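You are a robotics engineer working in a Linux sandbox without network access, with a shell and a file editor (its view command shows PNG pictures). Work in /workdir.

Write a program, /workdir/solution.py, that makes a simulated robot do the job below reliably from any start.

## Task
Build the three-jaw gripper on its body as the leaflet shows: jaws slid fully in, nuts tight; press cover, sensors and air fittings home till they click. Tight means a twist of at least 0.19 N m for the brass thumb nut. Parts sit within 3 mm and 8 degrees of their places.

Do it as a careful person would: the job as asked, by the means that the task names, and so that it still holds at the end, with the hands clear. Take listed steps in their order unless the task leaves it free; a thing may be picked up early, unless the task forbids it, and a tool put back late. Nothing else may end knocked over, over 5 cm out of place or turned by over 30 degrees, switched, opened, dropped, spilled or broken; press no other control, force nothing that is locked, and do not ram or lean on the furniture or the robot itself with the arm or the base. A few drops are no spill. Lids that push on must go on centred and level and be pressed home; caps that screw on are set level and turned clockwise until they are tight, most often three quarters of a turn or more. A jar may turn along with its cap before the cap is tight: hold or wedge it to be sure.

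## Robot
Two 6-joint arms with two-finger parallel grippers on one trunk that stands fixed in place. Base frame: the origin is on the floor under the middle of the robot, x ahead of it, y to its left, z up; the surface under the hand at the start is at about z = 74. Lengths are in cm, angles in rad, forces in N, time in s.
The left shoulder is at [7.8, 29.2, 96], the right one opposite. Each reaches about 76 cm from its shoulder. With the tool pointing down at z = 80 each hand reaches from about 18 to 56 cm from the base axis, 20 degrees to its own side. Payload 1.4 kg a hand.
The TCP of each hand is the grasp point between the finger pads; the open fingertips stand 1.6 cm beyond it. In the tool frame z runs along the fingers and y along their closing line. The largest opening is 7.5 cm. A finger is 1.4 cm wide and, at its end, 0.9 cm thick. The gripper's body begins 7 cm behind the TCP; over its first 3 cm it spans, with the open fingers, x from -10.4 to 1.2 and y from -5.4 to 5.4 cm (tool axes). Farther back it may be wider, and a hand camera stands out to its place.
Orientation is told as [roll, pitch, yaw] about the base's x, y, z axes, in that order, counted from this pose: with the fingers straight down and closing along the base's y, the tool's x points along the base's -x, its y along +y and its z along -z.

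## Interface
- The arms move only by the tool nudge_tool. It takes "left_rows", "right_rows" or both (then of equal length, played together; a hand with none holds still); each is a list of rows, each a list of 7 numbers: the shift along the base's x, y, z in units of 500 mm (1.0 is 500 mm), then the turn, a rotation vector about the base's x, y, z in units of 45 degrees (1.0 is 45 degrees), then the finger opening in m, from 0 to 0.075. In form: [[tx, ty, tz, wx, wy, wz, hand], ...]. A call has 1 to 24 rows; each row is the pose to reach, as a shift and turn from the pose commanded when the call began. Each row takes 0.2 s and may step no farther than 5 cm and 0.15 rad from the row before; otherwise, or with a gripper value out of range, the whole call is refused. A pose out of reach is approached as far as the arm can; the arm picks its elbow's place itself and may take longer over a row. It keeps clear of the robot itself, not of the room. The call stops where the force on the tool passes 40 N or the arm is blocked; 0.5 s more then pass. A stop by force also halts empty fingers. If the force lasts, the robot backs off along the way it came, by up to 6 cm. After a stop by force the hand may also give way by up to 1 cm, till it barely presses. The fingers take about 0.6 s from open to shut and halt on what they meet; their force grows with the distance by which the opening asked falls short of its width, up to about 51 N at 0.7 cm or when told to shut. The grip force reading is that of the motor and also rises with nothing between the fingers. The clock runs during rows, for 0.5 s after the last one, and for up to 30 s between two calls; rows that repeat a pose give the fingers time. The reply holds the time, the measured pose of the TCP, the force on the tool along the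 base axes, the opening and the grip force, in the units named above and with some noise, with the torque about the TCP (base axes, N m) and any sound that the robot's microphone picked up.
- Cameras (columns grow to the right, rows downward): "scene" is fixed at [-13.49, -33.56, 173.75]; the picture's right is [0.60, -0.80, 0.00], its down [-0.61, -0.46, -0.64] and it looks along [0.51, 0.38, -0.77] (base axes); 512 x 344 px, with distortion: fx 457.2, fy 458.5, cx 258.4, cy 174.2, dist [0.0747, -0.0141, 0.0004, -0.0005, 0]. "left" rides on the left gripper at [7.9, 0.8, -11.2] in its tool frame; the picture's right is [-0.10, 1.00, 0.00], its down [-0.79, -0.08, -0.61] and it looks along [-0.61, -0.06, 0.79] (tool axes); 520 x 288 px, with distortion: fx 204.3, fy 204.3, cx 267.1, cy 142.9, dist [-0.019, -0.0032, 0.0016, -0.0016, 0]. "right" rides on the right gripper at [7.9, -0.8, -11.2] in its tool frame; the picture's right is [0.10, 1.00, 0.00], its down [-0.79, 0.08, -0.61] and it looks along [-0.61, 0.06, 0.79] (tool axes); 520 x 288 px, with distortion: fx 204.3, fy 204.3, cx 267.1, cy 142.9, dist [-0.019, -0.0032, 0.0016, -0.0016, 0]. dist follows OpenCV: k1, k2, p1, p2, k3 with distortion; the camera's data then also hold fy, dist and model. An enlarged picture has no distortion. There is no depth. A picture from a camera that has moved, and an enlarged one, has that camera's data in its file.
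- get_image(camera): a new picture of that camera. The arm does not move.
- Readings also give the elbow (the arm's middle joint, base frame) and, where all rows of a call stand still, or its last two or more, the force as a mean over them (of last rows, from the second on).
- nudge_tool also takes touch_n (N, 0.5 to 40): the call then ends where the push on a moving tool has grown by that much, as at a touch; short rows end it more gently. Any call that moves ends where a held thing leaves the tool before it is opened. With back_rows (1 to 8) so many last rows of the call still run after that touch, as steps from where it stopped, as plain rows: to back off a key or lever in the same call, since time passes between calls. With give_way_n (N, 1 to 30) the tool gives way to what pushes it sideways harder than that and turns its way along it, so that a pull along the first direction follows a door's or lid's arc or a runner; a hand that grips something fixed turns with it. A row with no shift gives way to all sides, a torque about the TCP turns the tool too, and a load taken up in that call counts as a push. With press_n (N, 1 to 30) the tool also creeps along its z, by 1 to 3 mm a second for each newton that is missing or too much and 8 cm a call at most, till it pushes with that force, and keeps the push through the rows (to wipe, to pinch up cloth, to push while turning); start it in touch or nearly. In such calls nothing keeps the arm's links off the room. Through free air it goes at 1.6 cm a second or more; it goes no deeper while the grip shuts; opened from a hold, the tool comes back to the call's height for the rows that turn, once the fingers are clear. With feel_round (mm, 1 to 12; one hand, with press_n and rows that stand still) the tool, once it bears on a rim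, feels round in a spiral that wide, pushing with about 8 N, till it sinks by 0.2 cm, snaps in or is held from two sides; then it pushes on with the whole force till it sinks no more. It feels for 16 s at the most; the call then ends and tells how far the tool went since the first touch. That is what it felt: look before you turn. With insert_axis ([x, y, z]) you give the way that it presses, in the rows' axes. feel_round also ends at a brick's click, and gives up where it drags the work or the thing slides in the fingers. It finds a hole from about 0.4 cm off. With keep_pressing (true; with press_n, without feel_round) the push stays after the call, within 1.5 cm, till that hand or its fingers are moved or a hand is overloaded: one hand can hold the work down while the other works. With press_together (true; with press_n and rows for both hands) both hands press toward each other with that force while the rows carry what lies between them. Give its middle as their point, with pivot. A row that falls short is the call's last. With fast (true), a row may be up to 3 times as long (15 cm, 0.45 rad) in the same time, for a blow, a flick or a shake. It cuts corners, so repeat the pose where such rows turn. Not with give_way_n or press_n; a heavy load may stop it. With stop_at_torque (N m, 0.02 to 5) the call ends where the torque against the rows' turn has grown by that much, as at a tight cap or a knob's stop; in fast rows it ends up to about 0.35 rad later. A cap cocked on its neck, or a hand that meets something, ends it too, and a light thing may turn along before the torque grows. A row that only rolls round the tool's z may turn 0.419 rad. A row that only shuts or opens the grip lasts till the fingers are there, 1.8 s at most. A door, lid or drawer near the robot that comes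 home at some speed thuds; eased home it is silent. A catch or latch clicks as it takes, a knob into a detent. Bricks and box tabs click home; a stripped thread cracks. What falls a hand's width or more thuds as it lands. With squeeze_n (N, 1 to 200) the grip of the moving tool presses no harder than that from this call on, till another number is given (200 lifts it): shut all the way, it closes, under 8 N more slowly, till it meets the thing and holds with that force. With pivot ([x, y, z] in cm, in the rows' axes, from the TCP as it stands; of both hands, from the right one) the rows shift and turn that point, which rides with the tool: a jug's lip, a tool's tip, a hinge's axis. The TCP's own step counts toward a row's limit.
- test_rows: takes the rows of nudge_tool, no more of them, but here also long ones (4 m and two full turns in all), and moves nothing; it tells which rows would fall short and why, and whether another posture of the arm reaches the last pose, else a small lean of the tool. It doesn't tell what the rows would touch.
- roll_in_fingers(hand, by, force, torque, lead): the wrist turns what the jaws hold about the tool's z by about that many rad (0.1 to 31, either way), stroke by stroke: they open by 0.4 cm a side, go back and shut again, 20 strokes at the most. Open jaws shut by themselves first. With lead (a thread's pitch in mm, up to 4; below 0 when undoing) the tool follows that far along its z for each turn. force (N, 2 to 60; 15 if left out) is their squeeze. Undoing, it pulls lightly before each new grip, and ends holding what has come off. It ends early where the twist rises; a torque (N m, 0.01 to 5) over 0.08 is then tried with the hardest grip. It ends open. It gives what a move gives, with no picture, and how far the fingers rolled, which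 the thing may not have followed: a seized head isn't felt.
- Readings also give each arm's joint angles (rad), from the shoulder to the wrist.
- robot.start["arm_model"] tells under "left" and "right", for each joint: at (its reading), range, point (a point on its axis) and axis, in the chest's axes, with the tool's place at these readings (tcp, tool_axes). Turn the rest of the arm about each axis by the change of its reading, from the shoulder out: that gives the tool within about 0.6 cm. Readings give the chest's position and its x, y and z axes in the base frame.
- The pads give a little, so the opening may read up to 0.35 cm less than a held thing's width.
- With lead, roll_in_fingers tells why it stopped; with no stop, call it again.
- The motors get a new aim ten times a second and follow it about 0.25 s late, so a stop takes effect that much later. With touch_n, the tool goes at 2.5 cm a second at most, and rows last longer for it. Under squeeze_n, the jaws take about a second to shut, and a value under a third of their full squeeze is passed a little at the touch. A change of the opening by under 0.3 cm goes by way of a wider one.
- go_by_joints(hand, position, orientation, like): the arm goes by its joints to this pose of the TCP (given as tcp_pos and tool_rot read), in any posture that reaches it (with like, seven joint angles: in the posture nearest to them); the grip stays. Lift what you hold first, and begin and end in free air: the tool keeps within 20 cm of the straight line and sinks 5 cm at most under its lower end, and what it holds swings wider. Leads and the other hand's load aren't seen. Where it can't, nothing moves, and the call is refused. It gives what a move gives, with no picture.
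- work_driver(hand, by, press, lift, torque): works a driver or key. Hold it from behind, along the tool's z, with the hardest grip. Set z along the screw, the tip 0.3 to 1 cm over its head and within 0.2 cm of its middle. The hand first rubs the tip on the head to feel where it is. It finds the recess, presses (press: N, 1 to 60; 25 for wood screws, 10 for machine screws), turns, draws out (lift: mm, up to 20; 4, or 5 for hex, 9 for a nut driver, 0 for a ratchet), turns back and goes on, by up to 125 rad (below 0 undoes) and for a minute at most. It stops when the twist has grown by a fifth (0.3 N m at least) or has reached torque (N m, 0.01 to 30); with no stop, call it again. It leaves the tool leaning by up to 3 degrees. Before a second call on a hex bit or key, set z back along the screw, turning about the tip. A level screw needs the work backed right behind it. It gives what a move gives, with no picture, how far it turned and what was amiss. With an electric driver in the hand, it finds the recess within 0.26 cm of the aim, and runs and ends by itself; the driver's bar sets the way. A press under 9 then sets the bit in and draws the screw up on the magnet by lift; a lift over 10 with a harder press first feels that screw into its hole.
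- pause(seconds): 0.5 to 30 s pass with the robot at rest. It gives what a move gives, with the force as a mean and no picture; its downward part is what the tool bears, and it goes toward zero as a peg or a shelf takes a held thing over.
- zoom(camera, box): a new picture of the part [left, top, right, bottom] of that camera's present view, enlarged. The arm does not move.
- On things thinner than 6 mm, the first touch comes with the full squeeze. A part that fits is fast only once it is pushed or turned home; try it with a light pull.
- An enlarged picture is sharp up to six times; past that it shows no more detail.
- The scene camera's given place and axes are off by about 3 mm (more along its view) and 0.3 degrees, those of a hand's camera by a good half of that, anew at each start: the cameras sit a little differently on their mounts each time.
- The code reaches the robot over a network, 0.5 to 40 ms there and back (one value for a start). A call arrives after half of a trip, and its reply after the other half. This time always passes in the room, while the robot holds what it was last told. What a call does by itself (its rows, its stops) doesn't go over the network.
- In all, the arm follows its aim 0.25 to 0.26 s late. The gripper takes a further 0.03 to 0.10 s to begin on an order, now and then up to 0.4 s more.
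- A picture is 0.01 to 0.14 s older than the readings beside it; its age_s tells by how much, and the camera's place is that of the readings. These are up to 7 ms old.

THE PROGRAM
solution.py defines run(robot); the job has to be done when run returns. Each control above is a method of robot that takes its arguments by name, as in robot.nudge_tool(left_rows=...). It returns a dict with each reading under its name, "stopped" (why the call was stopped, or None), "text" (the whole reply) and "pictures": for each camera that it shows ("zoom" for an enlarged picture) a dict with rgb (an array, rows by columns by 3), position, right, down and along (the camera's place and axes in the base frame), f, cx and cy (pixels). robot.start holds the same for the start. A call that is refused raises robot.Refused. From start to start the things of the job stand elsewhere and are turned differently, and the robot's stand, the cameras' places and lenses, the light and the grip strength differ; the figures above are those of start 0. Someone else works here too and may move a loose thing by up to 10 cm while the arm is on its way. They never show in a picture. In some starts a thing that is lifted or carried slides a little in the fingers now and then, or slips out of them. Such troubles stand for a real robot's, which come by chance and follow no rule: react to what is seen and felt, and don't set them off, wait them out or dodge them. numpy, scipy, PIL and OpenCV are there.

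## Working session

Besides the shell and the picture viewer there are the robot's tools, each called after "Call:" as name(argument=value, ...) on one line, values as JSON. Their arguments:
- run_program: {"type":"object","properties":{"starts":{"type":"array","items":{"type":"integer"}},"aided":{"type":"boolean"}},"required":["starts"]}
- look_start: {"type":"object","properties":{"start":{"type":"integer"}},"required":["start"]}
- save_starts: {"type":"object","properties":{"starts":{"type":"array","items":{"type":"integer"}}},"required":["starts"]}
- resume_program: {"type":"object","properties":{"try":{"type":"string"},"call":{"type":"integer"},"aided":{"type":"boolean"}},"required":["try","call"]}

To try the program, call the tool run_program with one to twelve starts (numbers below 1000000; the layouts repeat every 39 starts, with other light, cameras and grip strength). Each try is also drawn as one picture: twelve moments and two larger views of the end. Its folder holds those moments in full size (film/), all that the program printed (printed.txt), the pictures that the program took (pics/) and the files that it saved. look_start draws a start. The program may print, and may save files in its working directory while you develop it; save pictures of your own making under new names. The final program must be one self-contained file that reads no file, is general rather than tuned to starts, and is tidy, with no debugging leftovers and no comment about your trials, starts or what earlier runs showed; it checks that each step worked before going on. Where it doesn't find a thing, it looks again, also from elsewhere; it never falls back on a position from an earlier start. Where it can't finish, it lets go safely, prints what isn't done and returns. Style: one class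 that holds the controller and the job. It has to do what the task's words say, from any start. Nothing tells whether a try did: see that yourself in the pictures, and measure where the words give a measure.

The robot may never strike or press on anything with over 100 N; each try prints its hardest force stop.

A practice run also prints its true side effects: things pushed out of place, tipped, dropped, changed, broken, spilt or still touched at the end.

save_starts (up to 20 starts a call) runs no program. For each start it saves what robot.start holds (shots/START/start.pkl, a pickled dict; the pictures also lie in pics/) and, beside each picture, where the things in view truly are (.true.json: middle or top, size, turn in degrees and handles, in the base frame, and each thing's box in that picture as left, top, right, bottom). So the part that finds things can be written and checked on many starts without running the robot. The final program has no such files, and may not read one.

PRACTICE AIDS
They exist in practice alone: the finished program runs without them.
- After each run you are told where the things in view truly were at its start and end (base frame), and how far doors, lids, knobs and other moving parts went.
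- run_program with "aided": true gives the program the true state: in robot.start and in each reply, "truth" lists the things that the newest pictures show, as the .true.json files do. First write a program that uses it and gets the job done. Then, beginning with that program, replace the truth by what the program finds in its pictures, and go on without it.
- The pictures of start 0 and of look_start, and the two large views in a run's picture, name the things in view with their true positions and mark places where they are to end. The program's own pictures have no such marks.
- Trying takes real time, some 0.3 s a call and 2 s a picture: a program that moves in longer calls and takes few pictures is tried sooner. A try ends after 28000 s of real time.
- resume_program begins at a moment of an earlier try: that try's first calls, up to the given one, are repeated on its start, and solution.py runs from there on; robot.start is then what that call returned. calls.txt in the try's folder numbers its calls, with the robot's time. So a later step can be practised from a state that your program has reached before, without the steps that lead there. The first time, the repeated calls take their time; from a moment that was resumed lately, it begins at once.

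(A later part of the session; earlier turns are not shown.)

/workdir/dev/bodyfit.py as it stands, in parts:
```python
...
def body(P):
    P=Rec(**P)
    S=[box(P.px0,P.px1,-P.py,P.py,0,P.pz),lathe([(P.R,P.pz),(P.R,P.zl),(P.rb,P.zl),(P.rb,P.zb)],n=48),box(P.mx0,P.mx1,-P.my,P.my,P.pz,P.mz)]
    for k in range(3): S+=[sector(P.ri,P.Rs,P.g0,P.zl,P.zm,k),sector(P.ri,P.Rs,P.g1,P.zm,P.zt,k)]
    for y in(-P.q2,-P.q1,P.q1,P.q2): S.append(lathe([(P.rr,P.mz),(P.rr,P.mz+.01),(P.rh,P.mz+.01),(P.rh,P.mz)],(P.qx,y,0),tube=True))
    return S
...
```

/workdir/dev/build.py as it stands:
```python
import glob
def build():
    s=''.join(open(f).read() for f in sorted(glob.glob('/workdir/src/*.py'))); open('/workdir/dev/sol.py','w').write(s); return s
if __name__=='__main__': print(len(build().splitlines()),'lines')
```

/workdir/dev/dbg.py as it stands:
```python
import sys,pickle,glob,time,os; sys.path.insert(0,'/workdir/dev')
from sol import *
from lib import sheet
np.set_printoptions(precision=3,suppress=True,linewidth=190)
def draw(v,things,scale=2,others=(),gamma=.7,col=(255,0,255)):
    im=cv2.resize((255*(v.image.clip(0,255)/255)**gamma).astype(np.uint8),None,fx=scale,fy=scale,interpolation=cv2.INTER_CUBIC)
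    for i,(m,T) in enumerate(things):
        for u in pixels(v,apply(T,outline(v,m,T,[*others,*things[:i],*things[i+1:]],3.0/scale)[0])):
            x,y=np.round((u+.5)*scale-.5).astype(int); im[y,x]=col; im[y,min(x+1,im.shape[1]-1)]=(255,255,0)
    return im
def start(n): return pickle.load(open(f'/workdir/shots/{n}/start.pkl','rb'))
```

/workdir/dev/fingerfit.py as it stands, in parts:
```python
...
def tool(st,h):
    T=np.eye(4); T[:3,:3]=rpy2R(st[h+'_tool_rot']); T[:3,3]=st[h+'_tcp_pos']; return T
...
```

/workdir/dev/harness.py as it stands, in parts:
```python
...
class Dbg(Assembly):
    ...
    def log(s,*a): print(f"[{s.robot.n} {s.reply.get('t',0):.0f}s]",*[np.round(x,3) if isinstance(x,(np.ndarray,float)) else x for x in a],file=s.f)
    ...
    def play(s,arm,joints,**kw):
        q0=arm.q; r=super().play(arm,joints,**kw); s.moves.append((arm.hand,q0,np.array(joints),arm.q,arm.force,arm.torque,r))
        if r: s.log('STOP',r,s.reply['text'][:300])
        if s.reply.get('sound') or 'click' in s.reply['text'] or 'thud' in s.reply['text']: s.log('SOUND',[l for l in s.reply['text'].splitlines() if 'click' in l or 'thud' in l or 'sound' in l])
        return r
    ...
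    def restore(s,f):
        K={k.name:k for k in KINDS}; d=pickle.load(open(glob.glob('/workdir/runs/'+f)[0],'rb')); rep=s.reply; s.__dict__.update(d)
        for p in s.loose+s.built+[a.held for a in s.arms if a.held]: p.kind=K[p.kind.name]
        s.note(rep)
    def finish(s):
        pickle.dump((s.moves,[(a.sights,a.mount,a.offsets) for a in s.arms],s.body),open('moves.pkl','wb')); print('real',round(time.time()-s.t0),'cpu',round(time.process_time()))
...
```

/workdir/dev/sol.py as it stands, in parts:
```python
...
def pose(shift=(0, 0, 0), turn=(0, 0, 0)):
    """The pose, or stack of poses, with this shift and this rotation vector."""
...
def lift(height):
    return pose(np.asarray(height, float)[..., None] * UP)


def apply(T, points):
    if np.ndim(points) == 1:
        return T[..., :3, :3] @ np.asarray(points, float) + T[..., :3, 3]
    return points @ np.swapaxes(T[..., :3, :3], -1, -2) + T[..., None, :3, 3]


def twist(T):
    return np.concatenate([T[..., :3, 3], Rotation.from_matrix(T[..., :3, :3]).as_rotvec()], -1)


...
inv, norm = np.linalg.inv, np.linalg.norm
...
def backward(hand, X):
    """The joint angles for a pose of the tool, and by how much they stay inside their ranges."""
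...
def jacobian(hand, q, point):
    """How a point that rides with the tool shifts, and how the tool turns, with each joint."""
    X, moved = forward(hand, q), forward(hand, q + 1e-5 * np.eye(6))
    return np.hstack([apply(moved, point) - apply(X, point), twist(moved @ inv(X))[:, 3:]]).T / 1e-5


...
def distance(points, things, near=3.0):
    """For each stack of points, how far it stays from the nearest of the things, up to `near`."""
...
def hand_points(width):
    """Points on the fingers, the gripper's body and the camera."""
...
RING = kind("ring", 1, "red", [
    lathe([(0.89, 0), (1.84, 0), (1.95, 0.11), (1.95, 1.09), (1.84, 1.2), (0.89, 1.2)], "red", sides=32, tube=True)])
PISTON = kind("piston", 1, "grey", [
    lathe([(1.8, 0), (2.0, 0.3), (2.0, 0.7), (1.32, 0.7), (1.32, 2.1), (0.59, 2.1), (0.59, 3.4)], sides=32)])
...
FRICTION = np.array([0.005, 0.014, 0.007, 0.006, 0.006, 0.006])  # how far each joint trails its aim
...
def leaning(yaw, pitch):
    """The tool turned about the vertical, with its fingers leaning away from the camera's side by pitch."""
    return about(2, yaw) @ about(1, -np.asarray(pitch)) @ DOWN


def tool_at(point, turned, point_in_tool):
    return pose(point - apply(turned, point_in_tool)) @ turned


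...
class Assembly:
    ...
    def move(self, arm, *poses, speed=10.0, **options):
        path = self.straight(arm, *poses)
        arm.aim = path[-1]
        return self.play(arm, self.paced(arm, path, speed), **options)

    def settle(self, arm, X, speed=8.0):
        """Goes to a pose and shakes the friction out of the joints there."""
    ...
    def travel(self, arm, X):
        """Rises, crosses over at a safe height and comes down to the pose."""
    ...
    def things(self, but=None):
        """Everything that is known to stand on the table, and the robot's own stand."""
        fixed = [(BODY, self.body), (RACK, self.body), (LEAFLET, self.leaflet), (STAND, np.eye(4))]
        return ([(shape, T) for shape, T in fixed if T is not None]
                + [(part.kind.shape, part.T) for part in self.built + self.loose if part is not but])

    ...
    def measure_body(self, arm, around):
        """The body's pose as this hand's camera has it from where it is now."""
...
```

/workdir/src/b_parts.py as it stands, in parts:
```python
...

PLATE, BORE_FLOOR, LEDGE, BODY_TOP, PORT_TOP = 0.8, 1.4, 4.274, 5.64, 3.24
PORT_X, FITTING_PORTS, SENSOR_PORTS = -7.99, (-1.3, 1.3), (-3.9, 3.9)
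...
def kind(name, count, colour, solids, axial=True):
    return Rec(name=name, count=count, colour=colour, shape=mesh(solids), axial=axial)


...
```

```bash
cd /workdir && sed -i 's/PLATE, BORE_FLOOR, LEDGE, BODY_TOP, PORT_TOP = 0.8, 1.4,/PLATE, BORE_FLOOR, LEDGE, BODY_TOP, PORT_TOP = 0.8, 2.2,/' src/b_parts.py && python3 dev/build.py && cat > solution.py <<'E'
import sys; sys.path.insert(0,'/workdir/dev')
from harness import *
def run(robot):
    s=Dbg(robot); s.restore('015_start12/cp_b.pkl'); arm=s.arms[0]; D=[]
    try:
        s.log([(p.kind.name,p.T[:3,3].round(1).tolist()) for p in s.loose])
        best=None
        for x in np.arange(36,52,2.):
            for y in np.arange(5,40,2.):
                X=tool_at(np.array([x,y,74.]),leaning(np.arctan2(y-30,x-6),.25),np.array([0,0,1.55]))
                r=distance(apply(X[None],hand_points(0.)),s.things(),8.)[0]
                if backward('left',X)[1]>.2 and (best is None or r>best[0]): best=r,X
        r,X=best; s.log(r,X[:3,3]); arm.opening=0
        s.travel(arm,lift(3)@X); s.settle(arm,lift(1)@X); s.settle(arm,lift(1)@X)
        q0=backward('left',X)[0]; J=jacobian('left',q0,np.array([0,0,1.55]))
        K=np.array([80,80,80,10,10,10.])
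        def go(F,M=(0,0,0),n=3):
            q=q0+(J[:3].T@np.array(F)/100+J[3:].T@np.array(M))/K
            a=backward('left',arm.command)[0]+arm.offsets
            r=s.play(arm,np.vstack([np.linspace(a,q,n+1)[1:],[q]*3])); F_=np.array(s.reply['left_mean force'])
            D.append((q,arm.q,F_,arm.torque)); s.log(F,M,'tip',apply(arm.tool,np.array([0,0,1.55]))-apply(X,np.array([0,0,1.55])),'rot',twist(arm.tool@inv(X))[3:],'F',F_,'M',arm.torque,r)
        for f in (0,2,5,10,15,20): go((0,0,-f))
        for F in ((4,0,-20),(-4,0,-20),(0,4,-20),(0,-4,-20),(0,0,-20)): go(F)
        for M in ((.3,0,0),(-.3,0,0),(0,.3,0),(0,-.3,0),(0,0,.15),(0,0,-.15)): go((0,0,-20),M)
        for f in (25,30,35,40,45,20,10,5,0): go((0,0,-f))
        pickle.dump(D,open('D.pkl','wb')); print(s.reply['text'])
    except Exception: traceback.print_exc(file=sys.stdout)
    s.finish()
E
```

```text
1093 lines
```

Call:
resume_program(try="015_start12", call=151)

```text
start 12: the program ran to its end; ended at 245 s after 29 calls; force stops 0; side effects: none; picture: runs/016_start12/film.png
truly, at the start (base frame, cm): red buffer ring middle [35.5, 21.6, 74.6], turned 115.0 degrees; steel piston middle [38.9, 12.9, 75.7], turned 12.0 degrees; dark steel jaw middle [26.2, 7.2, 76.9], turned -152.0 degrees; blue stepped block middle [48.8, 32.1, 75.1], turned 33.0 degrees; green grip sleeve middle [42.3, -34.7, 75.1], turned 52.0 degrees; dark steel jaw middle [35.0, 47.5, 76.9], turned -175.0 degrees; blue stepped block middle [53.6, 12.6, 75.1], turned -51.0 degrees; green grip sleeve middle [63.9, -35.9, 75.1], turned 7.0 degrees; dark steel jaw middle [55.4, -0.7, 76.9], turned 147.0 degrees; blue stepped block middle [33.1, 34.1, 75.1], turned -12.0 degrees; green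 grip sleeve middle [54.5, -11.6, 75.1], turned -166.0 degrees; black round cover middle [23.5, -5.1, 74.7], turned 3.0 degrees; brass thumb nut middle [29.7, -36.6, 74.7], turned 12.0 degrees; brass thumb nut middle [38.0, -14.5, 74.7], turned 146.0 degrees; brass thumb nut middle [23.5, -24.8, 74.7], turned -152.0 degrees; orange sensor middle [42.4, -15.0, 76.7], turned -63.0 degrees
truly, at the end (base frame, cm): red buffer ring middle [44.0, 0.0, 76.8], turned -180.0 degrees; steel piston middle [44.0, 0.0, 79.1], turned 81.0 degrees; dark steel jaw middle [26.2, 7.2, 76.9], turned -152.0 degrees; blue stepped block middle [48.8, 32.1, 75.1], turned 33.0 degrees; green grip sleeve middle [42.3, -34.7, 75.1], turned 52.0 degrees; dark steel jaw middle [35.0, 47.5, 76.9], turned -175.0 degrees; blue stepped block middle [53.6, 12.6, 75.1], turned -51.0 degrees; green grip sleeve middle [63.9, -35.9, 75.1], turned 7.0 degrees; dark steel jaw middle [55.4, -0.7, 76.9], turned 147.0 degrees; blue stepped block middle [33.1, 34.1, 75.1], turned -12.0 degrees; green grip sleeve middle [54.5, -11.6, 75.1], turned -166.0 degrees; black round cover middle [23.5, -5.1, 74.7], turned 3.0 degrees; brass thumb nut middle [29.7, -36.6, 74.7], turned 12.0 degrees; brass thumb nut middle [38.0, -14.5, 74.7], turned 146.0 degrees; brass thumb nut middle [23.5, -24.8, 74.7], turned -152.0 degrees; orange sensor middle [42.4, -15.0, 76.7], turned -63.0 degrees
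t: 244.7
left_tcp_pos: [40.6, 18.41, 75.97]
left_tool_rot: [-0.008, -0.295, -0.318]
left_ft_force: [-2.0, 0.8, 1.1]
left_mean force: [-0.72, 0.19, 0.5]
left_ft_torque: [0.0, -0.08, -0.01]
left_width: 0.0
left_finger_force: 42.2
left_joint angles: [0.319, 0.564, 0.0, 2.046, 0.237, 1.562, 0.002]
left_elbow: [21.12, 25.12, 118.27]
right_tcp_pos: [26.68, -56.13, 98.48]
right_tool_rot: [0.031, -0.228, -1.012]
right_ft_force: [1.5, -1.4, 0.1]
right_mean force: [0.43, -0.5, 0.17]
right_ft_torque: [0.0, 0.02, 0.01]
right_width: 7.49
right_finger_force: 0.0
right_joint angles: [-0.918, 0.187, 0.0, 1.587, 1.138, 1.56, 0.091]
right_elbow: [9.98, -35.59, 121.84]
left joints allow a turn about the tool's z of: [2.094, -2.094]
chest position: [-0.01, -0.0, 96.0]
chest axes: [[1.0, 0.0, 0.0], [0.0, 1.0, 0.0], [0.0, 0.0, 1.0]]
real 32 cpu 1
```

```bash
cd /workdir && cut -c1-200 runs/016_start12/log.txt | tail -30; cd dev; python3 - <<'E'
from dbg import *
D=pickle.load(open('/workdir/runs/016_start12/D.pkl','rb'))
dq=np.array([a-b for a,b,_,_ in D]); tau=np.array([-jacobian('left',b,np.zeros(3)).T@np.r_[F/100,M]*1 for a,b,F,M in D])
tau=np.array([-(jacobian('left',b,np.zeros(3))[:3].T@F/100+jacobian('left',b,np.zeros(3))[3:].T@M) for a,b,F,M in D])
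for j in range(6):
    A=np.c_[dq[:,j],np.ones(len(D))]; c=np.linalg.lstsq(A,tau[:,j],rcond=None)[0]; print(j,c,np.std(A@c-tau[:,j]),np.ptp(tau[:,j]))
E
```

```text
[0 192s] [('sensor', [56.1, -25.8, 73.7]), ('nut', [37.1, -14.7, 74.0]), ('sleeve', [41.6, -34.8, 73.9]), ('sleeve', [63.2, -35.7, 73.8]), ('fitting', [41.9, -26.1, 74.0]), ('fitting', [29.1, -8.2, 74
[0 192s] 8.0 [39.635 19.118 75.502]
[4 202s] (0, 0, 0) (0, 0, 0) tip [ 0.377 -0.098  0.627] rot [-0.004 -0.011  0.002] F [-0.19 -0.13  3.08] M [0.01 0.05 0.02] None
[5 203s] (0, 0, -2) (0, 0, 0) tip [0.048 0.025 0.155] rot [-0.001 -0.002  0.003] F [-1.24 -0.06  2.58] M [0.05 0.02 0.02] None
[6 205s] (0, 0, -5) (0, 0, 0) tip [0.025 0.045 0.106] rot [-0.001  0.     0.003] F [ 0.78 -1.04  4.78] M [0.1  0.12 0.04] None
[7 207s] (0, 0, -10) (0, 0, 0) tip [-0.039  0.037  0.028] rot [-0.     0.002  0.003] F [-0.34 -0.07  9.33] M [0.07 0.08 0.03] None
[8 208s] (0, 0, -15) (0, 0, 0) tip [-0.081  0.037 -0.061] rot [0.    0.003 0.002] F [-0.29  0.16 14.  ] M [0.05 0.13 0.02] None
[9 210s] (0, 0, -20) (0, 0, 0) tip [-0.134  0.078 -0.11 ] rot [0.001 0.005 0.004] F [ 0.59 -0.56 18.11] M [0.12 0.19 0.02] None
[10 212s] (4, 0, -20) (0, 0, 0) tip [ 0.024  0.12  -0.063] rot [ 0.002 -0.001  0.004] F [-4.49 -0.06 17.67] M [0.06 0.18 0.07] None
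[11 214s] (-4, 0, -20) (0, 0, 0) tip [-0.657 -0.005 -0.26 ] rot [ 0.001  0.02  -0.001] F [ 2.25 -0.39 16.8 ] M [ 0.08 -0.02  0.  ] None
[12 215s] (0, 4, -20) (0, 0, 0) tip [-0.203  0.284 -0.156] rot [0.007 0.008 0.005] F [-0.08 -3.55 17.9 ] M [-0.02  0.12  0.01] None
[13 217s] (0, -4, -20) (0, 0, 0) tip [-0.169 -0.299 -0.092] rot [-0.006  0.005 -0.003] F [-1.1   4.04 17.9 ] M [0.09 0.04 0.02] None
[14 219s] (0, 0, -20) (0, 0, 0) tip [-0.173 -0.031 -0.13 ] rot [ 0.001  0.005 -0.   ] F [ 0.06 -0.21 18.17] M [ 0.02  0.16 -0.01] None
[15 221s] (0, 0, -20) (0.3, 0, 0) tip [-0.166  0.093 -0.138] rot [0.004 0.006 0.002] F [-0.15 -0.16 18.01] M [-0.04  0.15 -0.01] None
[16 222s] (0, 0, -20) (-0.3, 0, 0) tip [-0.153 -0.011 -0.121] rot [-0.004  0.005  0.003] F [ 1.31 -0.08 18.16] M [ 0.22  0.16 -0.04] None
[17 224s] (0, 0, -20) (0, 0.3, 0) tip [-0.313  0.023 -0.157] rot [-0.001  0.011  0.001] F [-1.29  0.39 18.41] M [0.03 0.   0.  ] None
[18 226s] (0, 0, -20) (0, -0.3, 0) tip [-0.093  0.082 -0.101] rot [-0.002  0.004  0.003] F [ 0.95 -0.66 17.59] M [0.06 0.23 0.04] None
[19 228s] (0, 0, -20) (0, 0, 0.15) tip [-0.146  0.094 -0.13 ] rot [-0.001  0.006  0.004] F [-1.17  0.3  18.43] M [ 0.03  0.07 -0.02] None
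[20 229s] (0, 0, -20) (0, 0, -0.15) tip [-0.137  0.049 -0.12 ] rot [-0.002  0.006 -0.004] F [ 1.06 -1.11 18.47] M [0.15 0.21 0.11] None
[21 231s] (0, 0, -25) (0, 0, 0) tip [-0.215  0.101 -0.207] rot [-0.001  0.011 -0.002] F [-1.01 -0.13 22.69] M [ 0.07  0.1  -0.06] None
[22 233s] (0, 0, -30) (0, 0, 0) tip [-0.488  0.19  -0.361] rot [ 0.001  0.018 -0.003] F [ 0.69 -0.62 26.79] M [ 0.09  0.16 -0.01] None
[23 234s] (0, 0, -35) (0, 0, 0) tip [-0.821  0.226 -0.751] rot [ 0.005  0.031 -0.005] F [ 2.66 -0.81 29.2 ] M [ 0.1   0.16 -0.05] None
[24 236s] (0, 0, -40) (0, 0, 0) tip [-0.897  0.23  -0.838] rot [ 0.007  0.035 -0.004] F [ 2.51 -0.88 32.92] M [ 0.08  0.17 -0.04] None
[25 238s] (0, 0, -45) (0, 0, 0) tip [-0.939  0.251 -0.897] rot [ 0.007  0.036 -0.003] F [ 3.87 -1.33 37.65] M [ 0.14  0.21 -0.02] None
[26 240s] (0, 0, -20) (0, 0, 0) tip [-0.146  0.009 -0.12 ] rot [-0.003  0.006 -0.003] F [ 2.46 -0.96 17.72] M [0.09 0.23 0.01] None
[27 241s] (0, 0, -10) (0, 0, 0) tip [-0.069 -0.028 -0.002] rot [-0.002  0.003 -0.004] F [-1.68  0.32 10.03] M [0.01 0.04 0.  ] None
[28 243s] (0, 0, -5) (0, 0, 0) tip [-0.007  0.009  0.086] rot [-0.003  0.001 -0.004] F [-1.27  0.42  4.97] M [0.06 0.14 0.03] None
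[29 245s] (0, 0, 0) (0, 0, 0) tip [0.057 0.03  0.175] rot [-0.002 -0.001 -0.002] F [-0.72  0.19  0.5 ] M [ 0.   -0.08 -0.01] None
0 [82.969  0.152] 0.16564679734084076 2.435275543877519
1 [77.801 -0.434] 0.24534683007266958 12.752933426833197
2 [79.56  -0.405] 0.422105363527437 8.295394665614557
3 [ 9.409 -0.178] 0.2632738810158191 1.9881113656648954
4 [ 9.106 -0.01 ] 0.043594792008218884 1.2397356171712275
5 [ 8.473 -0.015] 0.035091101311977554 0.3153226446093097
```

```bash
cd /workdir && cat > solution.py <<'E'
import sys; sys.path.insert(0,'/workdir/dev')
from harness import *
def run(robot):
    s=Dbg(robot); s.restore('015_start12/cp_b.pkl'); arm=s.arms[0]; D=[]
    s.built=[Rec(kind=RING,T=s.body@lift(2.2)),Rec(kind=PISTON,T=s.body@lift(3.4))]
    rng=np.random.default_rng(0)
    try:
        X0=lift(-2)@arm.tool; s.move(arm,X0)
        lag=np.array([-FRICTION,FRICTION]); I=np.arange(6)
        for k in range(16):
            X=pose(rng.uniform(-1,1,3)*(.25,1.,.1,.25)[k%4])@X0; aim=backward('left',X)[0]
            for it in range(5):
                e=aim-arm.q; side=(e>0)*1; go=np.abs(e)>np.array([.0004,.0004,.0005,.0008,.001,.002])
                sent=np.where(go,aim+lag[side,I],backward('left',arm.command)[0]+arm.offsets); q0=arm.q
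                s.play(arm,[sent,sent]); moved=(arm.q-q0)*np.sign(e)>.0006
                lag[side,I]=np.where(go,np.where(moved,sent-arm.q,lag[side,I]+np.sign(e)*.15*FRICTION),lag[side,I])
                m=arm.tool[:3,3]-X[:3,3]; s.log(k,it,'e',(e*1e3).round(1),'left',((aim-arm.q)*1e3).round(1),'miss',m)
                D.append((sent,arm.q,None))
                if norm(m)<.025: break
            s.log('lag',(lag*1e3).round(1).tolist())
            B=s.measure_body(arm,(0,0,5)); D[-1]=(sent,arm.q,B)
        pickle.dump((D,s.body),open('D.pkl','wb')); print(s.reply['left_tool_rot'],s.reply['left_joint angles'])
    except Exception: traceback.print_exc(file=sys.stdout)
    s.finish()
E
```

```text
(no output)
```

Call:
resume_program(try="015_start12", call=151)

```text
start 12: the program ran to its end; ended at 276 s after 96 calls; force stops 0; side effects: none; picture: runs/017_start12/film.png
truly, at the start (base frame, cm): red buffer ring middle [35.5, 21.6, 74.6], turned 115.0 degrees; steel piston middle [38.9, 12.9, 75.7], turned 12.0 degrees; dark steel jaw middle [26.2, 7.2, 76.9], turned -152.0 degrees; blue stepped block middle [48.8, 32.1, 75.1], turned 33.0 degrees; green grip sleeve middle [42.3, -34.7, 75.1], turned 52.0 degrees; dark steel jaw middle [35.0, 47.5, 76.9], turned -175.0 degrees; blue stepped block middle [53.6, 12.6, 75.1], turned -51.0 degrees; green grip sleeve middle [63.9, -35.9, 75.1], turned 7.0 degrees; dark steel jaw middle [55.4, -0.7, 76.9], turned 147.0 degrees; blue stepped block middle [33.1, 34.1, 75.1], turned -12.0 degrees; green grip sleeve middle [54.5, -11.6, 75.1], turned -166.0 degrees; black round cover middle [23.5, -5.1, 74.7], turned 3.0 degrees; brass thumb nut middle [29.7, -36.6, 74.7], turned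 12.0 degrees; brass thumb nut middle [38.0, -14.5, 74.7], turned 146.0 degrees; brass thumb nut middle [23.5, -24.8, 74.7], turned -152.0 degrees; orange sensor middle [42.4, -15.0, 76.7], turned -63.0 degrees
truly, at the end (base frame, cm): steel piston middle [44.0, 0.0, 79.1], turned 81.0 degrees; dark steel jaw middle [26.2, 7.2, 76.9], turned -152.0 degrees; blue stepped block middle [48.8, 32.1, 75.1], turned 33.0 degrees; green grip sleeve middle [42.3, -34.7, 75.1], turned 52.0 degrees; dark steel jaw middle [35.0, 47.5, 76.9], turned -175.0 degrees; blue stepped block middle [53.6, 12.6, 75.1], turned -51.0 degrees; green grip sleeve middle [63.9, -35.9, 75.1], turned 7.0 degrees; dark steel jaw middle [55.4, -0.7, 76.9], turned 147.0 degrees; blue stepped block middle [33.1, 34.1, 75.1], turned -12.0 degrees; green grip sleeve middle [54.5, -11.6, 75.1], turned -166.0 degrees; black round cover middle [23.5, -5.1, 74.7], turned 3.0 degrees; brass thumb nut middle [29.7, -36.6, 74.7], turned 12.0 degrees; brass thumb nut middle [38.0, -14.5, 74.7], turned 146.0 degrees; brass thumb nut middle [23.5, -24.8, 74.7], turned -152.0 degrees; orange sensor middle [42.4, -15.0, 76.7], turned -63.0 degrees; orange sensor middle [56.7, -25.8, 76.7], turned 136.0 degrees
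[-0.005, -0.37, -0.688] [0.679, 0.738, 0.0, 1.267, 0.764, 1.562, -0.009]
real 102 cpu 12
```

```bash
cd /workdir && cut -c1-170 runs/017_start12/log.txt | sed 's/^\[[0-9]* [0-9]*s\] //' | head -90
```

```text
0 0 e [-3.2 11.6  0.2  5.1  1.9  2. ] left [  2.    7.3 -19.5  10.2   0.6  -0.9] miss [-0.27   0.077 -0.177]
0 1 e [  2.    7.3 -19.5  10.2   0.6  -0.9] left [-3.2 -6.6 -3.2  7.9 -1.   0.2] miss [ 0.125  0.117 -0.368]
0 2 e [-3.2 -6.6 -3.2  7.9 -1.   0.2] left [ 1.3 -5.6  2.7 -1.1 -1.5 -1.2] miss [-0.029 -0.032 -0.186]
0 3 e [ 1.3 -5.6  2.7 -1.1 -1.5 -1.2] left [-1.3 -1.8  5.5  6.2  3.7 -3.4] miss [ 0.224 -0.194  0.099]
0 4 e [-1.3 -1.8  5.5  6.2  3.7 -3.4] left [-0.4  7.7 -4.9  7.3  1.6  1.3] miss [ 0.083 -0.065  0.24 ]
lag [[-2.2, -13.7, -7.6, 0.2, -2.3, -4.7], [0.5, 14.7, 3.1, 14.6, 8.2, 5.1]]
v/095_body 0.798 [0.107 0.123 0.054 0.001 0.    0.003]
1 0 e [ -1.8 -55.4  59.3   6.1   2.    2.6] left [ 0.8  0.2  3.8 -3.9 -4.4 -0.7] miss [0.035 0.014 0.101]
1 1 e [ 0.8  0.2  3.8 -3.9 -4.4 -0.7] left [-2.6  0.3  0.6  0.1  3.5  1.6] miss [0.062 0.042 0.029]
1 2 e [-2.6  0.3  0.6  0.1  3.5  1.6] left [-1.7  1.1 -0.5  1.5  1.2  0.7] miss [0.063 0.033 0.038]
1 3 e [-1.7  1.1 -0.5  1.5  1.2  0.7] left [-1.  -1.1  0.9  1.2  1.3  0.9] miss [ 0.053 -0.007 -0.021]
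1 4 e [-1.  -1.1  0.9  1.2  1.3  0.9] left [ 0.9  1.6 -1.  -0.6 -2.4 -0.8] miss [-0.025  0.014  0.041]
lag [[-3.2, -11.9, -6.7, 0.4, 1.2, -4.7], [-2.1, 13.6, 5.9, 11.0, 3.4, 4.4]]
v/096_body 0.807 [ 0.06  -0.005  0.041 -0.002 -0.001  0.001]
2 0 e [  4.4  56.6 -61.1   4.5  -3.5  -4.1] left [ 0.4 -0.2  3.6  5.6 -0.5  3.3] miss [ 0.19  -0.147  0.113]
2 1 e [ 0.4 -0.2  3.6  5.6 -0.5  3.3] left [ 2.7 -3.1 -0.9 -1.  -1.5  1.3] miss [-0.123 -0.025 -0.172]
2 2 e [ 2.7 -3.1 -0.9 -1.  -1.5  1.3] left [ 1.8 -2.1 -0.   5.2 -2.6 -1.7] miss [ 0.048 -0.105 -0.081]
2 3 e [ 1.8 -2.1 -0.   5.2 -2.6 -1.7] left [ 0.3 -1.8  3.4 -0.6 -2.4 -1.2] miss [ 0.067 -0.027  0.011]
2 4 e [ 0.3 -1.8  3.4 -0.6 -2.4 -1.2] left [-0.2  3.8 -3.3  2.5 -2.2 -0.8] miss [0.026 0.032 0.09 ]
lag [[-3.2, -12.4, -3.1, 5.6, -2.1, -1.4], [1.2, 13.3, 1.7, 10.4, 3.4, 5.7]]
v/097_body 0.81 [ 0.185  0.14   0.061 -0.003 -0.001  0.004]
3 0 e [ 4.3  9.8 -3.2 -3.6 -3.7 -5. ] left [ 3.4  7.3 -3.6  4.3 -4.  -6. ] miss [-0.02  -0.139  0.252]
3 1 e [ 3.4  7.3 -3.6  4.3 -4.  -6. ] left [ 1.3 -1.  -4.7  5.8 -1.3 -4.1] miss [-0.045 -0.039 -0.16 ]
3 2 e [ 1.3 -1.  -4.7  5.8 -1.3 -4.1] left [-1.   0.2 -0.9  3.8 -2.6  2.7] miss [ 0.114  0.04  -0.003]
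3 3 e [-1.   0.2 -0.9  3.8 -2.6  2.7] left [ 0.3 -0.1 -1.7  4.7  1.9  1.5] miss [ 0.026 -0.07  -0.034]
3 4 e [ 0.3 -0.1 -1.7  4.7  1.9  1.5] left [-0.2 -0.1 -0.9  3.9  0.3  0.1] miss [ 0.055 -0.04  -0.014]
lag [[-2.9, -12.2, -8.1, 9.9, -3.3, -3.7], [4.9, 19.6, 1.7, 19.9, 3.8, 7.2]]
v/098_body 0.814 [ 0.108  0.083  0.036 -0.002 -0.     0.004]
4 0 e [ -7.2   5.7 -25.5  22.8   2.6   6.7] left [-3.9 -1.7 -1.9 -0.5  1.9  2.7] miss [ 0.039  0.183 -0.131]
4 1 e [-3.9 -1.7 -1.9 -0.5  1.9  2.7] left [ -1.4  -1.3  16.8 -12.5   1.5   1.4] miss [ 0.167 -0.068  0.371]
4 2 e [ -1.4  -1.3  16.8 -12.5   1.5   1.4] left [ -0.7  -2.1  19.  -13.9   3.9   2.5] miss [ 0.138 -0.138  0.391]
4 3 e [ -0.7  -2.1  19.  -13.9   3.9   2.5] left [ 3.6  1.1  6.2 -0.3 -5.4 -3.4] miss [ 0.081 -0.194  0.228]
4 4 e [ 3.6  1.1  6.2 -0.3 -5.4 -3.4] left [-2.3 -1.3  3.1  1.2  2.7 -0.6] miss [ 0.124 -0.017  0.031]
lag [[-5.3, -15.2, 6.8, 8.7, -0.6, -4.4], [2.6, 16.6, 12.1, 19.4, 2.2, 7.9]]
v/099_body 0.806 [ 0.118  0.195 -0.076 -0.001  0.001  0.004]
5 0 e [  2.9 -53.4  93.2 -36.8   1.   -5.5] left [  1.6 -13.1  -1.7  -6.1  -2.4  -6.1] miss [-0.299  0.159 -0.656]
5 1 e [  1.6 -13.1  -1.7  -6.1  -2.4  -6.1] left [-2.4  9.4 -0.3  5.8  1.9  1.2] miss [ 0.23  -0.067  0.437]
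5 2 e [-2.4  9.4 -0.3  5.8  1.9  1.2] left [ 1.2  6.8 -5.8  3.9  2.3  2.6] miss [-0.061 -0.055  0.158]
5 3 e [ 1.2  6.8 -5.8  3.9  2.3  2.6] left [-1.2 -9.4 -6.5 -7.2  1.6  2.1] miss [-0.343  0.316 -0.624]
5 4 e [-1.2 -9.4 -6.5 -7.2  1.6  2.1] left [ 0.2 -3.8 -6.2 -1.   1.2 -4.8] miss [-0.227  0.116 -0.346]
lag [[-3.9, -22.7, 4.5, 7.4, 1.3, -4.1], [0.6, 14.1, 10.4, 16.1, 3.2, 3.9]]
v/100_body 0.802 [ 0.125  0.075  0.038 -0.003 -0.001  0.003]
6 0 e [ -4.3  37.  -68.4  20.4   2.6  -0.7] left [ -1.    7.7 -12.4   5.6   3.   -0. ] miss [-0.123  0.094  0.025]
6 1 e [ -1.    7.7 -12.4   5.6   3.   -0. ] left [-0.6 -5.6 -6.5  1.   2.7 -0.3] miss [-0.186  0.126 -0.433]
6 2 e [-0.6 -5.6 -6.5  1.   2.7 -0.3] left [ 0.7  4.1  3.  -9.  -1.3 -0.6] miss [-0.08   0.044  0.238]
6 3 e [ 0.7  4.1  3.  -9.  -1.3 -0.6] left [-0.5  2.2 -4.5  5.3  1.4 -1.4] miss [ 0.009 -0.015 -0.007]
lag [[-4.9, -18.7, -11.4, 12.7, 2.7, -4.1], [0.1, 18.4, 5.8, 13.7, 3.7, 3.9]]
v/101_body 0.781 [-0.009  0.039 -0.032 -0.     0.003  0.002]
7 0 e [-0.8 -6.9  4.3  5.6  1.5 -1.1] left [ 0.8 -4.   0.6  3.4  0.3 -1.6] miss [ 0.017 -0.076 -0.152]
7 1 e [ 0.8 -4.   0.6  3.4  0.3 -1.6] left [-2.4  1.4  0.7  0.9  0.7 -0.6] miss [0.105 0.042 0.085]
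7 2 e [-2.4  1.4  0.7  0.9  0.7 -0.6] left [ 0.2 -3.8 -1.7  1.6  0.5 -1.1] miss [-0.055  0.014 -0.218]
7 3 e [ 0.2 -3.8 -1.7  1.6  0.5 -1.1] left [-0.2 -1.   8.8 -2.8  0.7 -0.7] miss [ 0.139 -0.117  0.193]
7 4 e [-0.2 -1.   8.8 -2.8  0.7 -0.7] left [ 0.6  4.8  4.2 -2.   0.4 -1.5] miss [ 0.07  -0.108  0.331]
lag [[-3.9, -17.5, -2.6, 10.7, 2.7, -4.1], [-2.3, 14.6, 10.0, 16.1, 4.0, 3.9]]
v/102_body 0.808 [ 0.044 -0.034  0.079 -0.002 -0.001  0.001]
8 0 e [  1.4  15.2 -20.7  12.5   0.2  -2.3] left [ 0.3 -2.7  6.9 -3.2 -0.4  1.5] miss [ 0.075 -0.063  0.061]
8 1 e [ 0.3 -2.7  6.9 -3.2 -0.4  1.5] left [ 1.3  0.9  2.8  1.3 -0.7  0.7] miss [ 0.066 -0.113  0.127]
8 2 e [ 1.3  0.9  2.8  1.3 -0.7  0.7] left [ 0.2 -1.9  2.7 -1.8  1.4  3.6] miss [ 0.003 -0.023 -0.017]
8 3 e [ 0.2 -1.9  2.7 -1.8  1.4  3.6] left [ 0.9  1.5 -3.6 -0.9  0.1  2.9] miss [-0.107  0.047 -0.035]
8 4 e [ 0.9  1.5 -3.6 -0.9  0.1  2.9] left [ 1.3 -0.5 -2.7 -0.7 -0.5 -1.2] miss [-0.117  0.017 -0.104]
lag [[-3.9, -15.1, 1.5, 10.1, 2.7, -2.5], [-1.0, 9.5, 10.3, 11.1, 4.1, 5.7]]
v/103_body 0.801 [ 0.01   0.038 -0.015  0.     0.001  0.002]
9 0 e [ 20.3  18.7 -37.9  15.3  -6.7 -19.2] left [  4.6   6.9 -13.   13.   -1.3  -0.9] miss [-0.121 -0.167  0.001]
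9 1 e [  4.6   6.9 -13.   13.   -1.3  -0.9] left [-0.3 -3.   4.9 -2.9 -0.8  1. ] miss [ 0.054  0.001 -0.012]
9 2 e [-0.3 -3.   4.9 -2.9 -0.8  1. ] left [-0.6 -1.2  2.4 -3.2 -1.1  0.3] miss [ 0.013  0.051 -0.001]
9 3 e [-0.6 -1.2  2.4 -3.2 -1.1  0.3] left [ 2.4 -1.4  2.3 -3.  -0.7  1.2] miss [-0.074 -0.068 -0.011]
9 4 e [ 2.4 -1.4  2.3 -3.  -0.7  1.2] left [-0.9  2.5 -7.2  2.7 -1.   0.5] miss [-0.059  0.12  -0.08 ]
lag [[-1.5, -15.9, -6.5, 11.0, -0.4, -3.5], [2.4, 13.4, 6.5, 21.2, 4.1, 5.7]]
v/104_body 0.813 [ 0.182  0.181  0.061 -0.003  0.     0.005]
10 0 e [-19.5 -15.4  38.7 -25.5   5.1  18.2] left [-4.6 -0.3 -4.5 -0.2 -0.5  1.5] miss [ 0.034  0.27  -0.141]
10 1 e [-4.6 -0.3 -4.5 -0.2 -0.5  1.5] left [ 0.8 -1.7 -0.8  1.5 -0.6  1.1] miss [-0.019 -0.017 -0.095]
10 2 e [ 0.8 -1.7 -0.8  1.5 -0.6  1.1] left [-4.  -0.8  2.3 -3.6  2.1  2.8] miss [0.087 0.15  0.016]
10 3 e [-4.  -0.8  2.3 -3.6  2.1  2.8] left [ 1.1 -0.3  1.4 -3.1  0.2 -1.9] miss [-0.068 -0.028  0.016]
10 4 e [ 1.1 -0.3  1.4 -3.1  0.2 -1.9] left [-0.2 -0.1  1.9 -3.8 -0.  -2.6] miss [-0.03   0.022  0.036]
lag [[-4.2, -19.1, -5.0, 9.0, -0.4, -3.5], [-1.8, 13.4, 4.5, 17.6, 3.9, 5.2]]
v/105_body 0.797 [ 0.061  0.034  0.048 -0.    -0.     0.004]
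11 0 e [ 1.4  1.6 -0.2 -3.4 -0.5 -4.1] left [ 1.7 -0.2 -8.4  8.6 -1.8  0.3] miss [-0.064 -0.012 -0.214]
11 1 e [ 1.7 -0.2 -8.4  8.6 -1.8  0.3] left [  1.1   1.  -12.    9.   -0.6   0.8] miss [-0.125  0.048 -0.262]
11 2 e [  1.1   1.  -12.    9.   -0.6   0.8] left [ 0.3 -0.  -5.8  5.8 -0.  -0.3] miss [-0.034  0.007 -0.144]
11 3 e [ 0.3 -0.  -5.8  5.8 -0.  -0.3] left [ 0.  -0.5  4.2 -0.7 -0.5  0.9] miss [ 0.088 -0.053  0.092]
11 4 e [ 0.  -0.5  4.2 -0.7 -0.5  0.9] left [ 1.2 -0.   7.1 -9.1 -1.4 -1.1] miss [-0.032 -0.023  0.167]
lag [[-4.2, -21.2, -7.7, 17.5, -1.0, -3.2], [0.0, 13.2, 5.6, 23.7, 3.9, 5.2]]
v/106_body 0.793 [0.048 0.051 0.061 0.    0.001 0.004]
12 0 e [  2.7 -11.6  14.4  -4.7  -1.9  -2.5] left [ 1.1  5.8 -3.4  0.6 -1.2 -1.1] miss [-0.045 -0.009  0.172]
12 1 e [ 1.1  5.8 -3.4  0.6 -1.2 -1.1] left [-0.5  3.2 -2.5 -0.8  1.   2.3] miss [-0.038  0.05   0.075]
12 2 e [-0.5  3.2 -2.5 -0.8  1.   2.3] left [ 1.9 -0.9 -0.7 -2.4 -0.2  2. ] miss [-0.117 -0.008 -0.071]
12 3 e [ 1.9 -0.9 -0.7 -2.4 -0.2  2. ] left [-0.7  0.1  4.4 -1.4 -2.  -0.4] miss [ 0.113 -0.009  0.121]
12 4 e [-0.7  0.1  4.4 -1.4 -2.  -0.4] left [ 2.5  2.2 -0.7  0.5 -2.  -0.5] miss [-0.044 -0.078  0.083]
lag [[0.2, -15.4, -6.5, 17.2, -2.1, -4.2], [-0.1, 15.5, 1.5, 23.7, 3.7, 6.1]]
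v/107_body 0.803 [ 0.08   0.043  0.051 -0.     0.     0.003]
```

```bash
cd /workdir/dev; python3 - <<'E'
from dbg import *
D,body=pickle.load(open('/workdir/runs/017_start12/D.pkl','rb'))
S=np.array([d[0] for d in D]); Q=np.array([d[1] for d in D])
for k in range(1,42): print(k,'dS',np.round((S[k]-S[k-1])*1e3).astype(int),'dQ',np.round((Q[k]-Q[k-1])*1e3).astype(int),'S-Q',np.round((S[k]-Q[k])*1e3).astype(int))
E
grep -c . ../runs/017_start12/calls.txt
```

```text
1 dS [ 10   7 -18   1   0   0] dQ [  5  14 -16   2   2  -1] S-Q [  2  15 -10  15   5   6]
2 dS [ -8 -35  -3   8   0   0] dQ [-4 -1 -6  9  1  1] S-Q [ -2 -20  -8  14   4   5]
3 dS [  5  -6  17 -21 -12   0] dQ [ 3 -4 -3 -7 -5  2] S-Q [  1 -21  13   0  -2   3]
4 dS [ -4  -2   1  20  13 -12] dQ [-1 -9 10 -1  2 -5] S-Q [ -2 -14   3  21   8  -5]
5 dS [ -2 -55  59   0   2  12] dQ [ -3 -56  56  10   6   3] S-Q [ -1 -14   7  11   4   4]
6 dS [  3   0   4 -14 -11   0] dQ [ 3  0  3 -4 -8 -2] S-Q [ -2 -13   7   0   1   7]
7 dS [-2  0  1  0  6  0] dQ [-1 -1  1 -1  2  1] S-Q [ -3 -13   7   2   5   6]
8 dS [ -2  28 -15  10   1   0] dQ [-1  2 -1  0  0  0] S-Q [-4 14 -7 12  6  6]
9 dS [ -1 -28  14   1   1   0] dQ [-2 -3  2  2  4  2] S-Q [ -3 -12   6  11   3   4]
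10 dS [  5  82 -74   4  -6 -13] dQ [  4  57 -65  -1  -3  -7] S-Q [-2 13 -3 17  1 -1]
11 dS [ 0  0 13  1  0  9] dQ [-2  3  5  7  1  2] S-Q [ 1 10  5 11  0  6]
12 dS [  1 -25  -9 -12  -1   0] dQ [ 1 -1 -1 -6  1  3] S-Q [  1 -14  -3   6  -2   3]
13 dS [ 2 -2  0 11 -1  0] dQ [ 2  0 -3  6  0 -1] S-Q [  1 -16   0  10  -3   3]
14 dS [ 0 -2  8  0 -1  0] dQ [ 0 -6  7 -3  0  0] S-Q [  1 -12   2  14  -3   4]
15 dS [  5  36  -8 -12  -2 -10] dQ [ 1  2  0 -8  0  1] S-Q [ 5 21 -7 10 -6 -7]
16 dS [ 3  7 -1  5 -1 -1] dQ [ 2  8  1 -1 -3 -2] S-Q [ 6 20 -9 16 -4 -6]
17 dS [  1 -33  -1   1  -1  -4] dQ [ 2 -1 -4  2  1 -7] S-Q [  5 -12  -6  15  -7  -4]
18 dS [-9  0 -1  4 -1 12] dQ [-1  0  1 -1 -5  1] S-Q [ -3 -12  -8  20  -3   7]
19 dS [ 0  0 -1  1  9  0] dQ [ 0  0 -1  1  2  1] S-Q [ -3 -12  -8  20   4   6]
20 dS [ -7  38 -26  23   3   8] dQ [ -3   7 -24  23   1   4] S-Q [ -7  18 -10  19   6  10]
21 dS [ -4 -32  -2   0   2   3] dQ [ -2   0 -19  12   0   1] S-Q [ -8 -13   7   7   7  11]
22 dS [ -1  -2  12 -10   1   0] dQ [-1  1 -2  1 -2 -1] S-Q [ -9 -16  21  -4  11  12]
23 dS [-1 -2  1 -1  1  1] dQ [ -4  -3  13 -14   9   6] S-Q [ -5 -15   9   9   2   8]
24 dS [ 14  34   6   0 -11 -15] dQ [ 6  2  3 -1 -8 -3] S-Q [ 3 17 12 10 -1 -4]
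25 dS [  3 -85  93 -38   4  -6] dQ [  1 -40  95 -31   3   1] S-Q [  4 -28  10   3   0 -10]
26 dS [  2 -13  -5  -6  -3  -1] dQ [  4 -23  -1 -12  -4  -7] S-Q [  2 -19   7   8   1  -4]
27 dS [-9 45  0 17  0  0] dQ [-4  3  5  2  0 -1] S-Q [-4 23  1 23  2 -3]
28 dS [ 7  7  0  4  1 13] dQ [ 2 16  1 11  1  0] S-Q [ 1 14  0 16  2 10]
29 dS [ -6 -42  -1 -15   2   1] dQ [-1 -6  0 -6  0  7] S-Q [ -4 -23  -1   7   3   4]
30 dS [ -4  74 -63  29   2   0] dQ [ -3  29 -56  15   0  -1] S-Q [-5 22 -8 22  6  5]
31 dS [ -1   8 -12   6   1   0] dQ [ 0 13 -6  5  0  0] S-Q [ -6  16 -14  23   7   4]
32 dS [ -1 -45  -6   1   1   0] dQ [ -1 -10  -9  10   4   0] S-Q [ -5 -19 -11  14   4   4]
33 dS [  6  39  25 -15  -4   0] dQ [  1   2   7 -14  -3   1] S-Q [ 0 18  6 13  3  3]
34 dS [ -6 -44   4   7   3   0] dQ [-2 -3  4  2  1  0] S-Q [ -4 -23   6  17   4   3]
35 dS [ 5 -4  1  3  0  0] dQ [ 3 -5  0  2  0 -1] S-Q [ -2 -21   7  18   4   4]
36 dS [-4 41  1  1  0  0] dQ [-3  5  2 -1  0  1] S-Q [-4 15  6 20  4  3]
37 dS [  0 -40 -19   1   0   0] dQ [  0  -3 -11   4   0   0] S-Q [ -4 -22  -3  16   4   4]
38 dS [ 0 -1 17 -6  0  0] dQ [-1 -6  5 -1  0  1] S-Q [ -4 -18  10  11   4   3]
39 dS [  3  47 -33  18   0  -9] dQ [  1  18 -28  16   1  -4] S-Q [-2 12  4 13  4 -3]
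40 dS [  0 -32  13  -5   0   0] dQ [-1 -4  4 -4  0  1] S-Q [ -1 -17  13  12   3  -3]
41 dS [ 0 29  3  2  0  0] dQ [ 1  3  0  3 -2 -3] S-Q [-2 10 16 11  5 -1]
247
```

```bash
cd /workdir && cat > solution.py <<'E'
import sys; sys.path.insert(0,'/workdir/dev')
from harness import *
def run(robot):
    s=Dbg(robot); s.restore('015_start12/cp_b.pkl'); arm=s.arms[0]; D=[]
    try:
        for name,d in (('j0',[.001,0,0,0,0,0]),('j1',[0,-.001,0,0,0,0]),('j23',[0,0,.002,-.002,0,0]),('j4',[0,0,0,0,.002,0]),('j5',[0,0,0,0,0,.003])):
            d=np.array(d); S=backward('left',arm.command)[0]+arm.offsets
            S=S+d/abs(d).max()*.04; s.play(arm,[S]*3); out=[]
            for k in range(14):
                q0=arm.q; S=S+d; s.play(arm,[S]); out.append(np.round((arm.q-q0)*1e3,1)); D.append((S,arm.q))
            s.log(name,'\n'+'\n'.join(' '.join(f'{x:5.1f}' for x in r) for r in np.array(out).T))
        pickle.dump(D,open('D.pkl','wb'))
    except Exception: traceback.print_exc(file=sys.stdout)
    s.finish()
E
```

```text
(no output)
```

Call:
resume_program(try="015_start12", call=151)

```text
start 12: the program ran to its end; ended at 248 s after 75 calls; force stops 0; side effects: none; picture: runs/018_start12/film.png
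truly, at the start (base frame, cm): red buffer ring middle [35.5, 21.6, 74.6], turned 115.0 degrees; steel piston middle [38.9, 12.9, 75.7], turned 12.0 degrees; dark steel jaw middle [26.2, 7.2, 76.9], turned -152.0 degrees; blue stepped block middle [48.8, 32.1, 75.1], turned 33.0 degrees; green grip sleeve middle [42.3, -34.7, 75.1], turned 52.0 degrees; dark steel jaw middle [35.0, 47.5, 76.9], turned -175.0 degrees; blue stepped block middle [53.6, 12.6, 75.1], turned -51.0 degrees; green grip sleeve middle [63.9, -35.9, 75.1], turned 7.0 degrees; dark steel jaw middle [55.4, -0.7, 76.9], turned 147.0 degrees; blue stepped block middle [33.1, 34.1, 75.1], turned -12.0 degrees; green grip sleeve middle [54.5, -11.6, 75.1], turned -166.0 degrees; black round cover middle [23.5, -5.1, 74.7], turned 3.0 degrees; brass thumb nut middle [29.7, -36.6, 74.7], turned 12.0 degrees; brass thumb nut middle [38.0, -14.5, 74.7], turned 146.0 degrees; brass thumb nut middle [23.5, -24.8, 74.7], turned -152.0 degrees; orange sensor middle [42.4, -15.0, 76.7], turned -63.0 degrees
truly, at the end (base frame, cm): steel piston middle [44.0, 0.0, 79.1], turned 81.0 degrees; dark steel jaw middle [26.2, 7.2, 76.9], turned -152.0 degrees; blue stepped block middle [48.8, 32.1, 75.1], turned 33.0 degrees; green grip sleeve middle [42.3, -34.7, 75.1], turned 52.0 degrees; dark steel jaw middle [35.0, 47.5, 76.9], turned -175.0 degrees; blue stepped block middle [53.6, 12.6, 75.1], turned -51.0 degrees; green grip sleeve middle [63.9, -35.9, 75.1], turned 7.0 degrees; dark steel jaw middle [55.4, -0.7, 76.9], turned 147.0 degrees; blue stepped block middle [33.1, 34.1, 75.1], turned -12.0 degrees; green grip sleeve middle [54.5, -11.6, 75.1], turned -166.0 degrees; black round cover middle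 [23.5, -5.1, 74.7], turned 3.0 degrees; brass thumb nut middle [29.7, -36.6, 74.7], turned 12.0 degrees; brass thumb nut middle [38.0, -14.5, 74.7], turned 146.0 degrees; brass thumb nut middle [23.5, -24.8, 74.7], turned -152.0 degrees; orange sensor middle [42.4, -15.0, 76.7], turned -63.0 degrees; orange sensor middle [56.7, -25.8, 76.7], turned 136.0 degrees
real 46 cpu 1
```

```bash
cd /workdir && cat runs/018_start12/log.txt
```

```text
[15 203s] j0 
  0.4   0.2   1.7   0.1   1.2   0.1   1.9   1.9   0.0   2.6  -0.1   1.7   0.0   2.6
 -1.7   2.0   0.4  -1.8  -1.0   0.2   0.4   0.9  -0.2  -0.3   0.0  -0.5  -0.1   0.2
  2.9  -2.9  -1.5   3.0   0.9  -1.2   0.1  -0.5  -0.9  -0.7   0.3   1.0  -0.3  -1.1
 -3.1   2.9   1.1  -3.2   0.1   1.0  -0.5   0.6   1.1   1.0  -0.4  -1.5   0.4   0.9
 -0.2  -0.0   0.1  -0.1  -0.1  -0.0   0.0   0.0   0.0  -0.6   0.8   0.1   0.0  -0.2
 -0.4  -0.2   0.3  -0.1  -0.2  -0.1   0.1   0.1   0.0  -1.5   1.9   0.3   0.0  -0.6
[30 214s] j1 
  0.0   0.0   0.0   0.0   0.8   0.0  -0.5   0.0   0.0  -0.4  -0.1   0.1   0.0   0.0
  0.0  -0.0   0.0  -0.0  -0.0  -0.1   0.2  -0.1  -0.1  -8.5  -0.3   0.8   0.0  -0.0
  0.0  -0.3   0.0  -0.3   0.4  -0.7   0.1  -0.7  -1.0   0.6   0.9  -1.9   0.0  -0.3
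  0.0   0.4   0.0   0.4  -0.4   0.7  -0.3   0.7   1.1  -3.2  -0.6   2.1   0.0   0.4
  0.0   0.0   0.0   0.0  -0.3   0.0   0.2   0.0   0.0   1.5   0.1   0.4   0.0   0.0
  0.0   0.0   0.0   0.0  -0.7   0.0   0.4   0.0   0.0   1.3   0.1   0.8   0.0   0.0
[45 225s] j23 
  0.2  -1.9   1.2  -0.1   0.0   0.3   0.2   0.0  -0.1  -0.3  -0.3  -0.3  -0.1   0.0
 -1.4   0.3   0.5  -0.4   0.4   0.5  -0.3   0.0  -0.4  -0.4   1.7  -0.2  -0.4  -0.0
  4.8   1.9  -0.0   0.6   2.6   2.4   0.4   0.0   0.6   2.9  -0.9  -0.5   0.6   3.7
 -5.4  -2.2  -0.5  -0.2  -2.9  -2.9  -0.2   0.0  -0.2  -3.5  -0.9   0.7  -0.2  -5.7
 -0.5   0.8  -0.5   0.1   0.0  -0.1  -0.1   0.0   0.1   1.5   0.1   0.1   0.1  -0.0
 -1.1   1.7  -1.1   0.1   0.0  -0.3  -0.2   0.0   0.1   1.2   0.2   0.3   0.1  -0.0
[60 237s] j4 
 -0.8   1.4   0.4  -2.5   2.0   0.4   0.6  -1.4   0.0   0.5  -0.1   0.5   1.0  -1.1
 -0.1   0.4   0.4  -0.9   0.5   0.1   0.2  -0.3   0.0  -0.2   0.1  -0.8  -0.4   0.2
  9.2  -1.5  -0.7   2.3  -2.3   0.7  -0.3   0.1   0.0   0.3  -0.2   0.6   0.2  -0.1
-11.1   1.0   0.3  -1.4   1.8  -0.8   0.1   0.1   0.0  -0.1   0.2   0.1   0.1  -0.0
  5.7  -0.2  -0.2   2.2   2.0   0.8  -0.3  12.8   0.0  -0.2   0.9   2.8  -0.4   4.5
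  1.7  -0.4  -0.4   0.5  -0.0  -0.4  -0.5  -0.5   0.0  -0.4   1.9  -0.5  -0.9   1.0
[75 248s] j5 
 -1.0   0.6   0.0  -0.6   0.2   0.0   0.3   0.0   0.6   0.0  -0.7   0.0   0.7  -1.9
 -0.0   1.1  -0.1   0.3  -0.2   0.0   0.1   0.0  -2.0   0.0   0.1   0.0  -0.0   0.4
 -0.3  -2.2  -0.3  -1.9   0.7   0.0  -0.2   0.0   3.7   0.0  -0.2   0.0   0.4  -0.6
  0.3   2.4   0.4   1.0  -0.5   0.0   0.4   0.0  -3.5   0.0   0.5   0.0  -0.3   0.4
  0.6  -0.5   0.0   1.3  -0.1   0.0  -0.2   0.0  -1.2   0.0   2.3   0.0  -1.3  -0.3
 -0.9   7.7   0.0   6.9  -0.2   0.0   6.1   0.0   5.7   0.0   7.0   0.0   5.7   3.6
```

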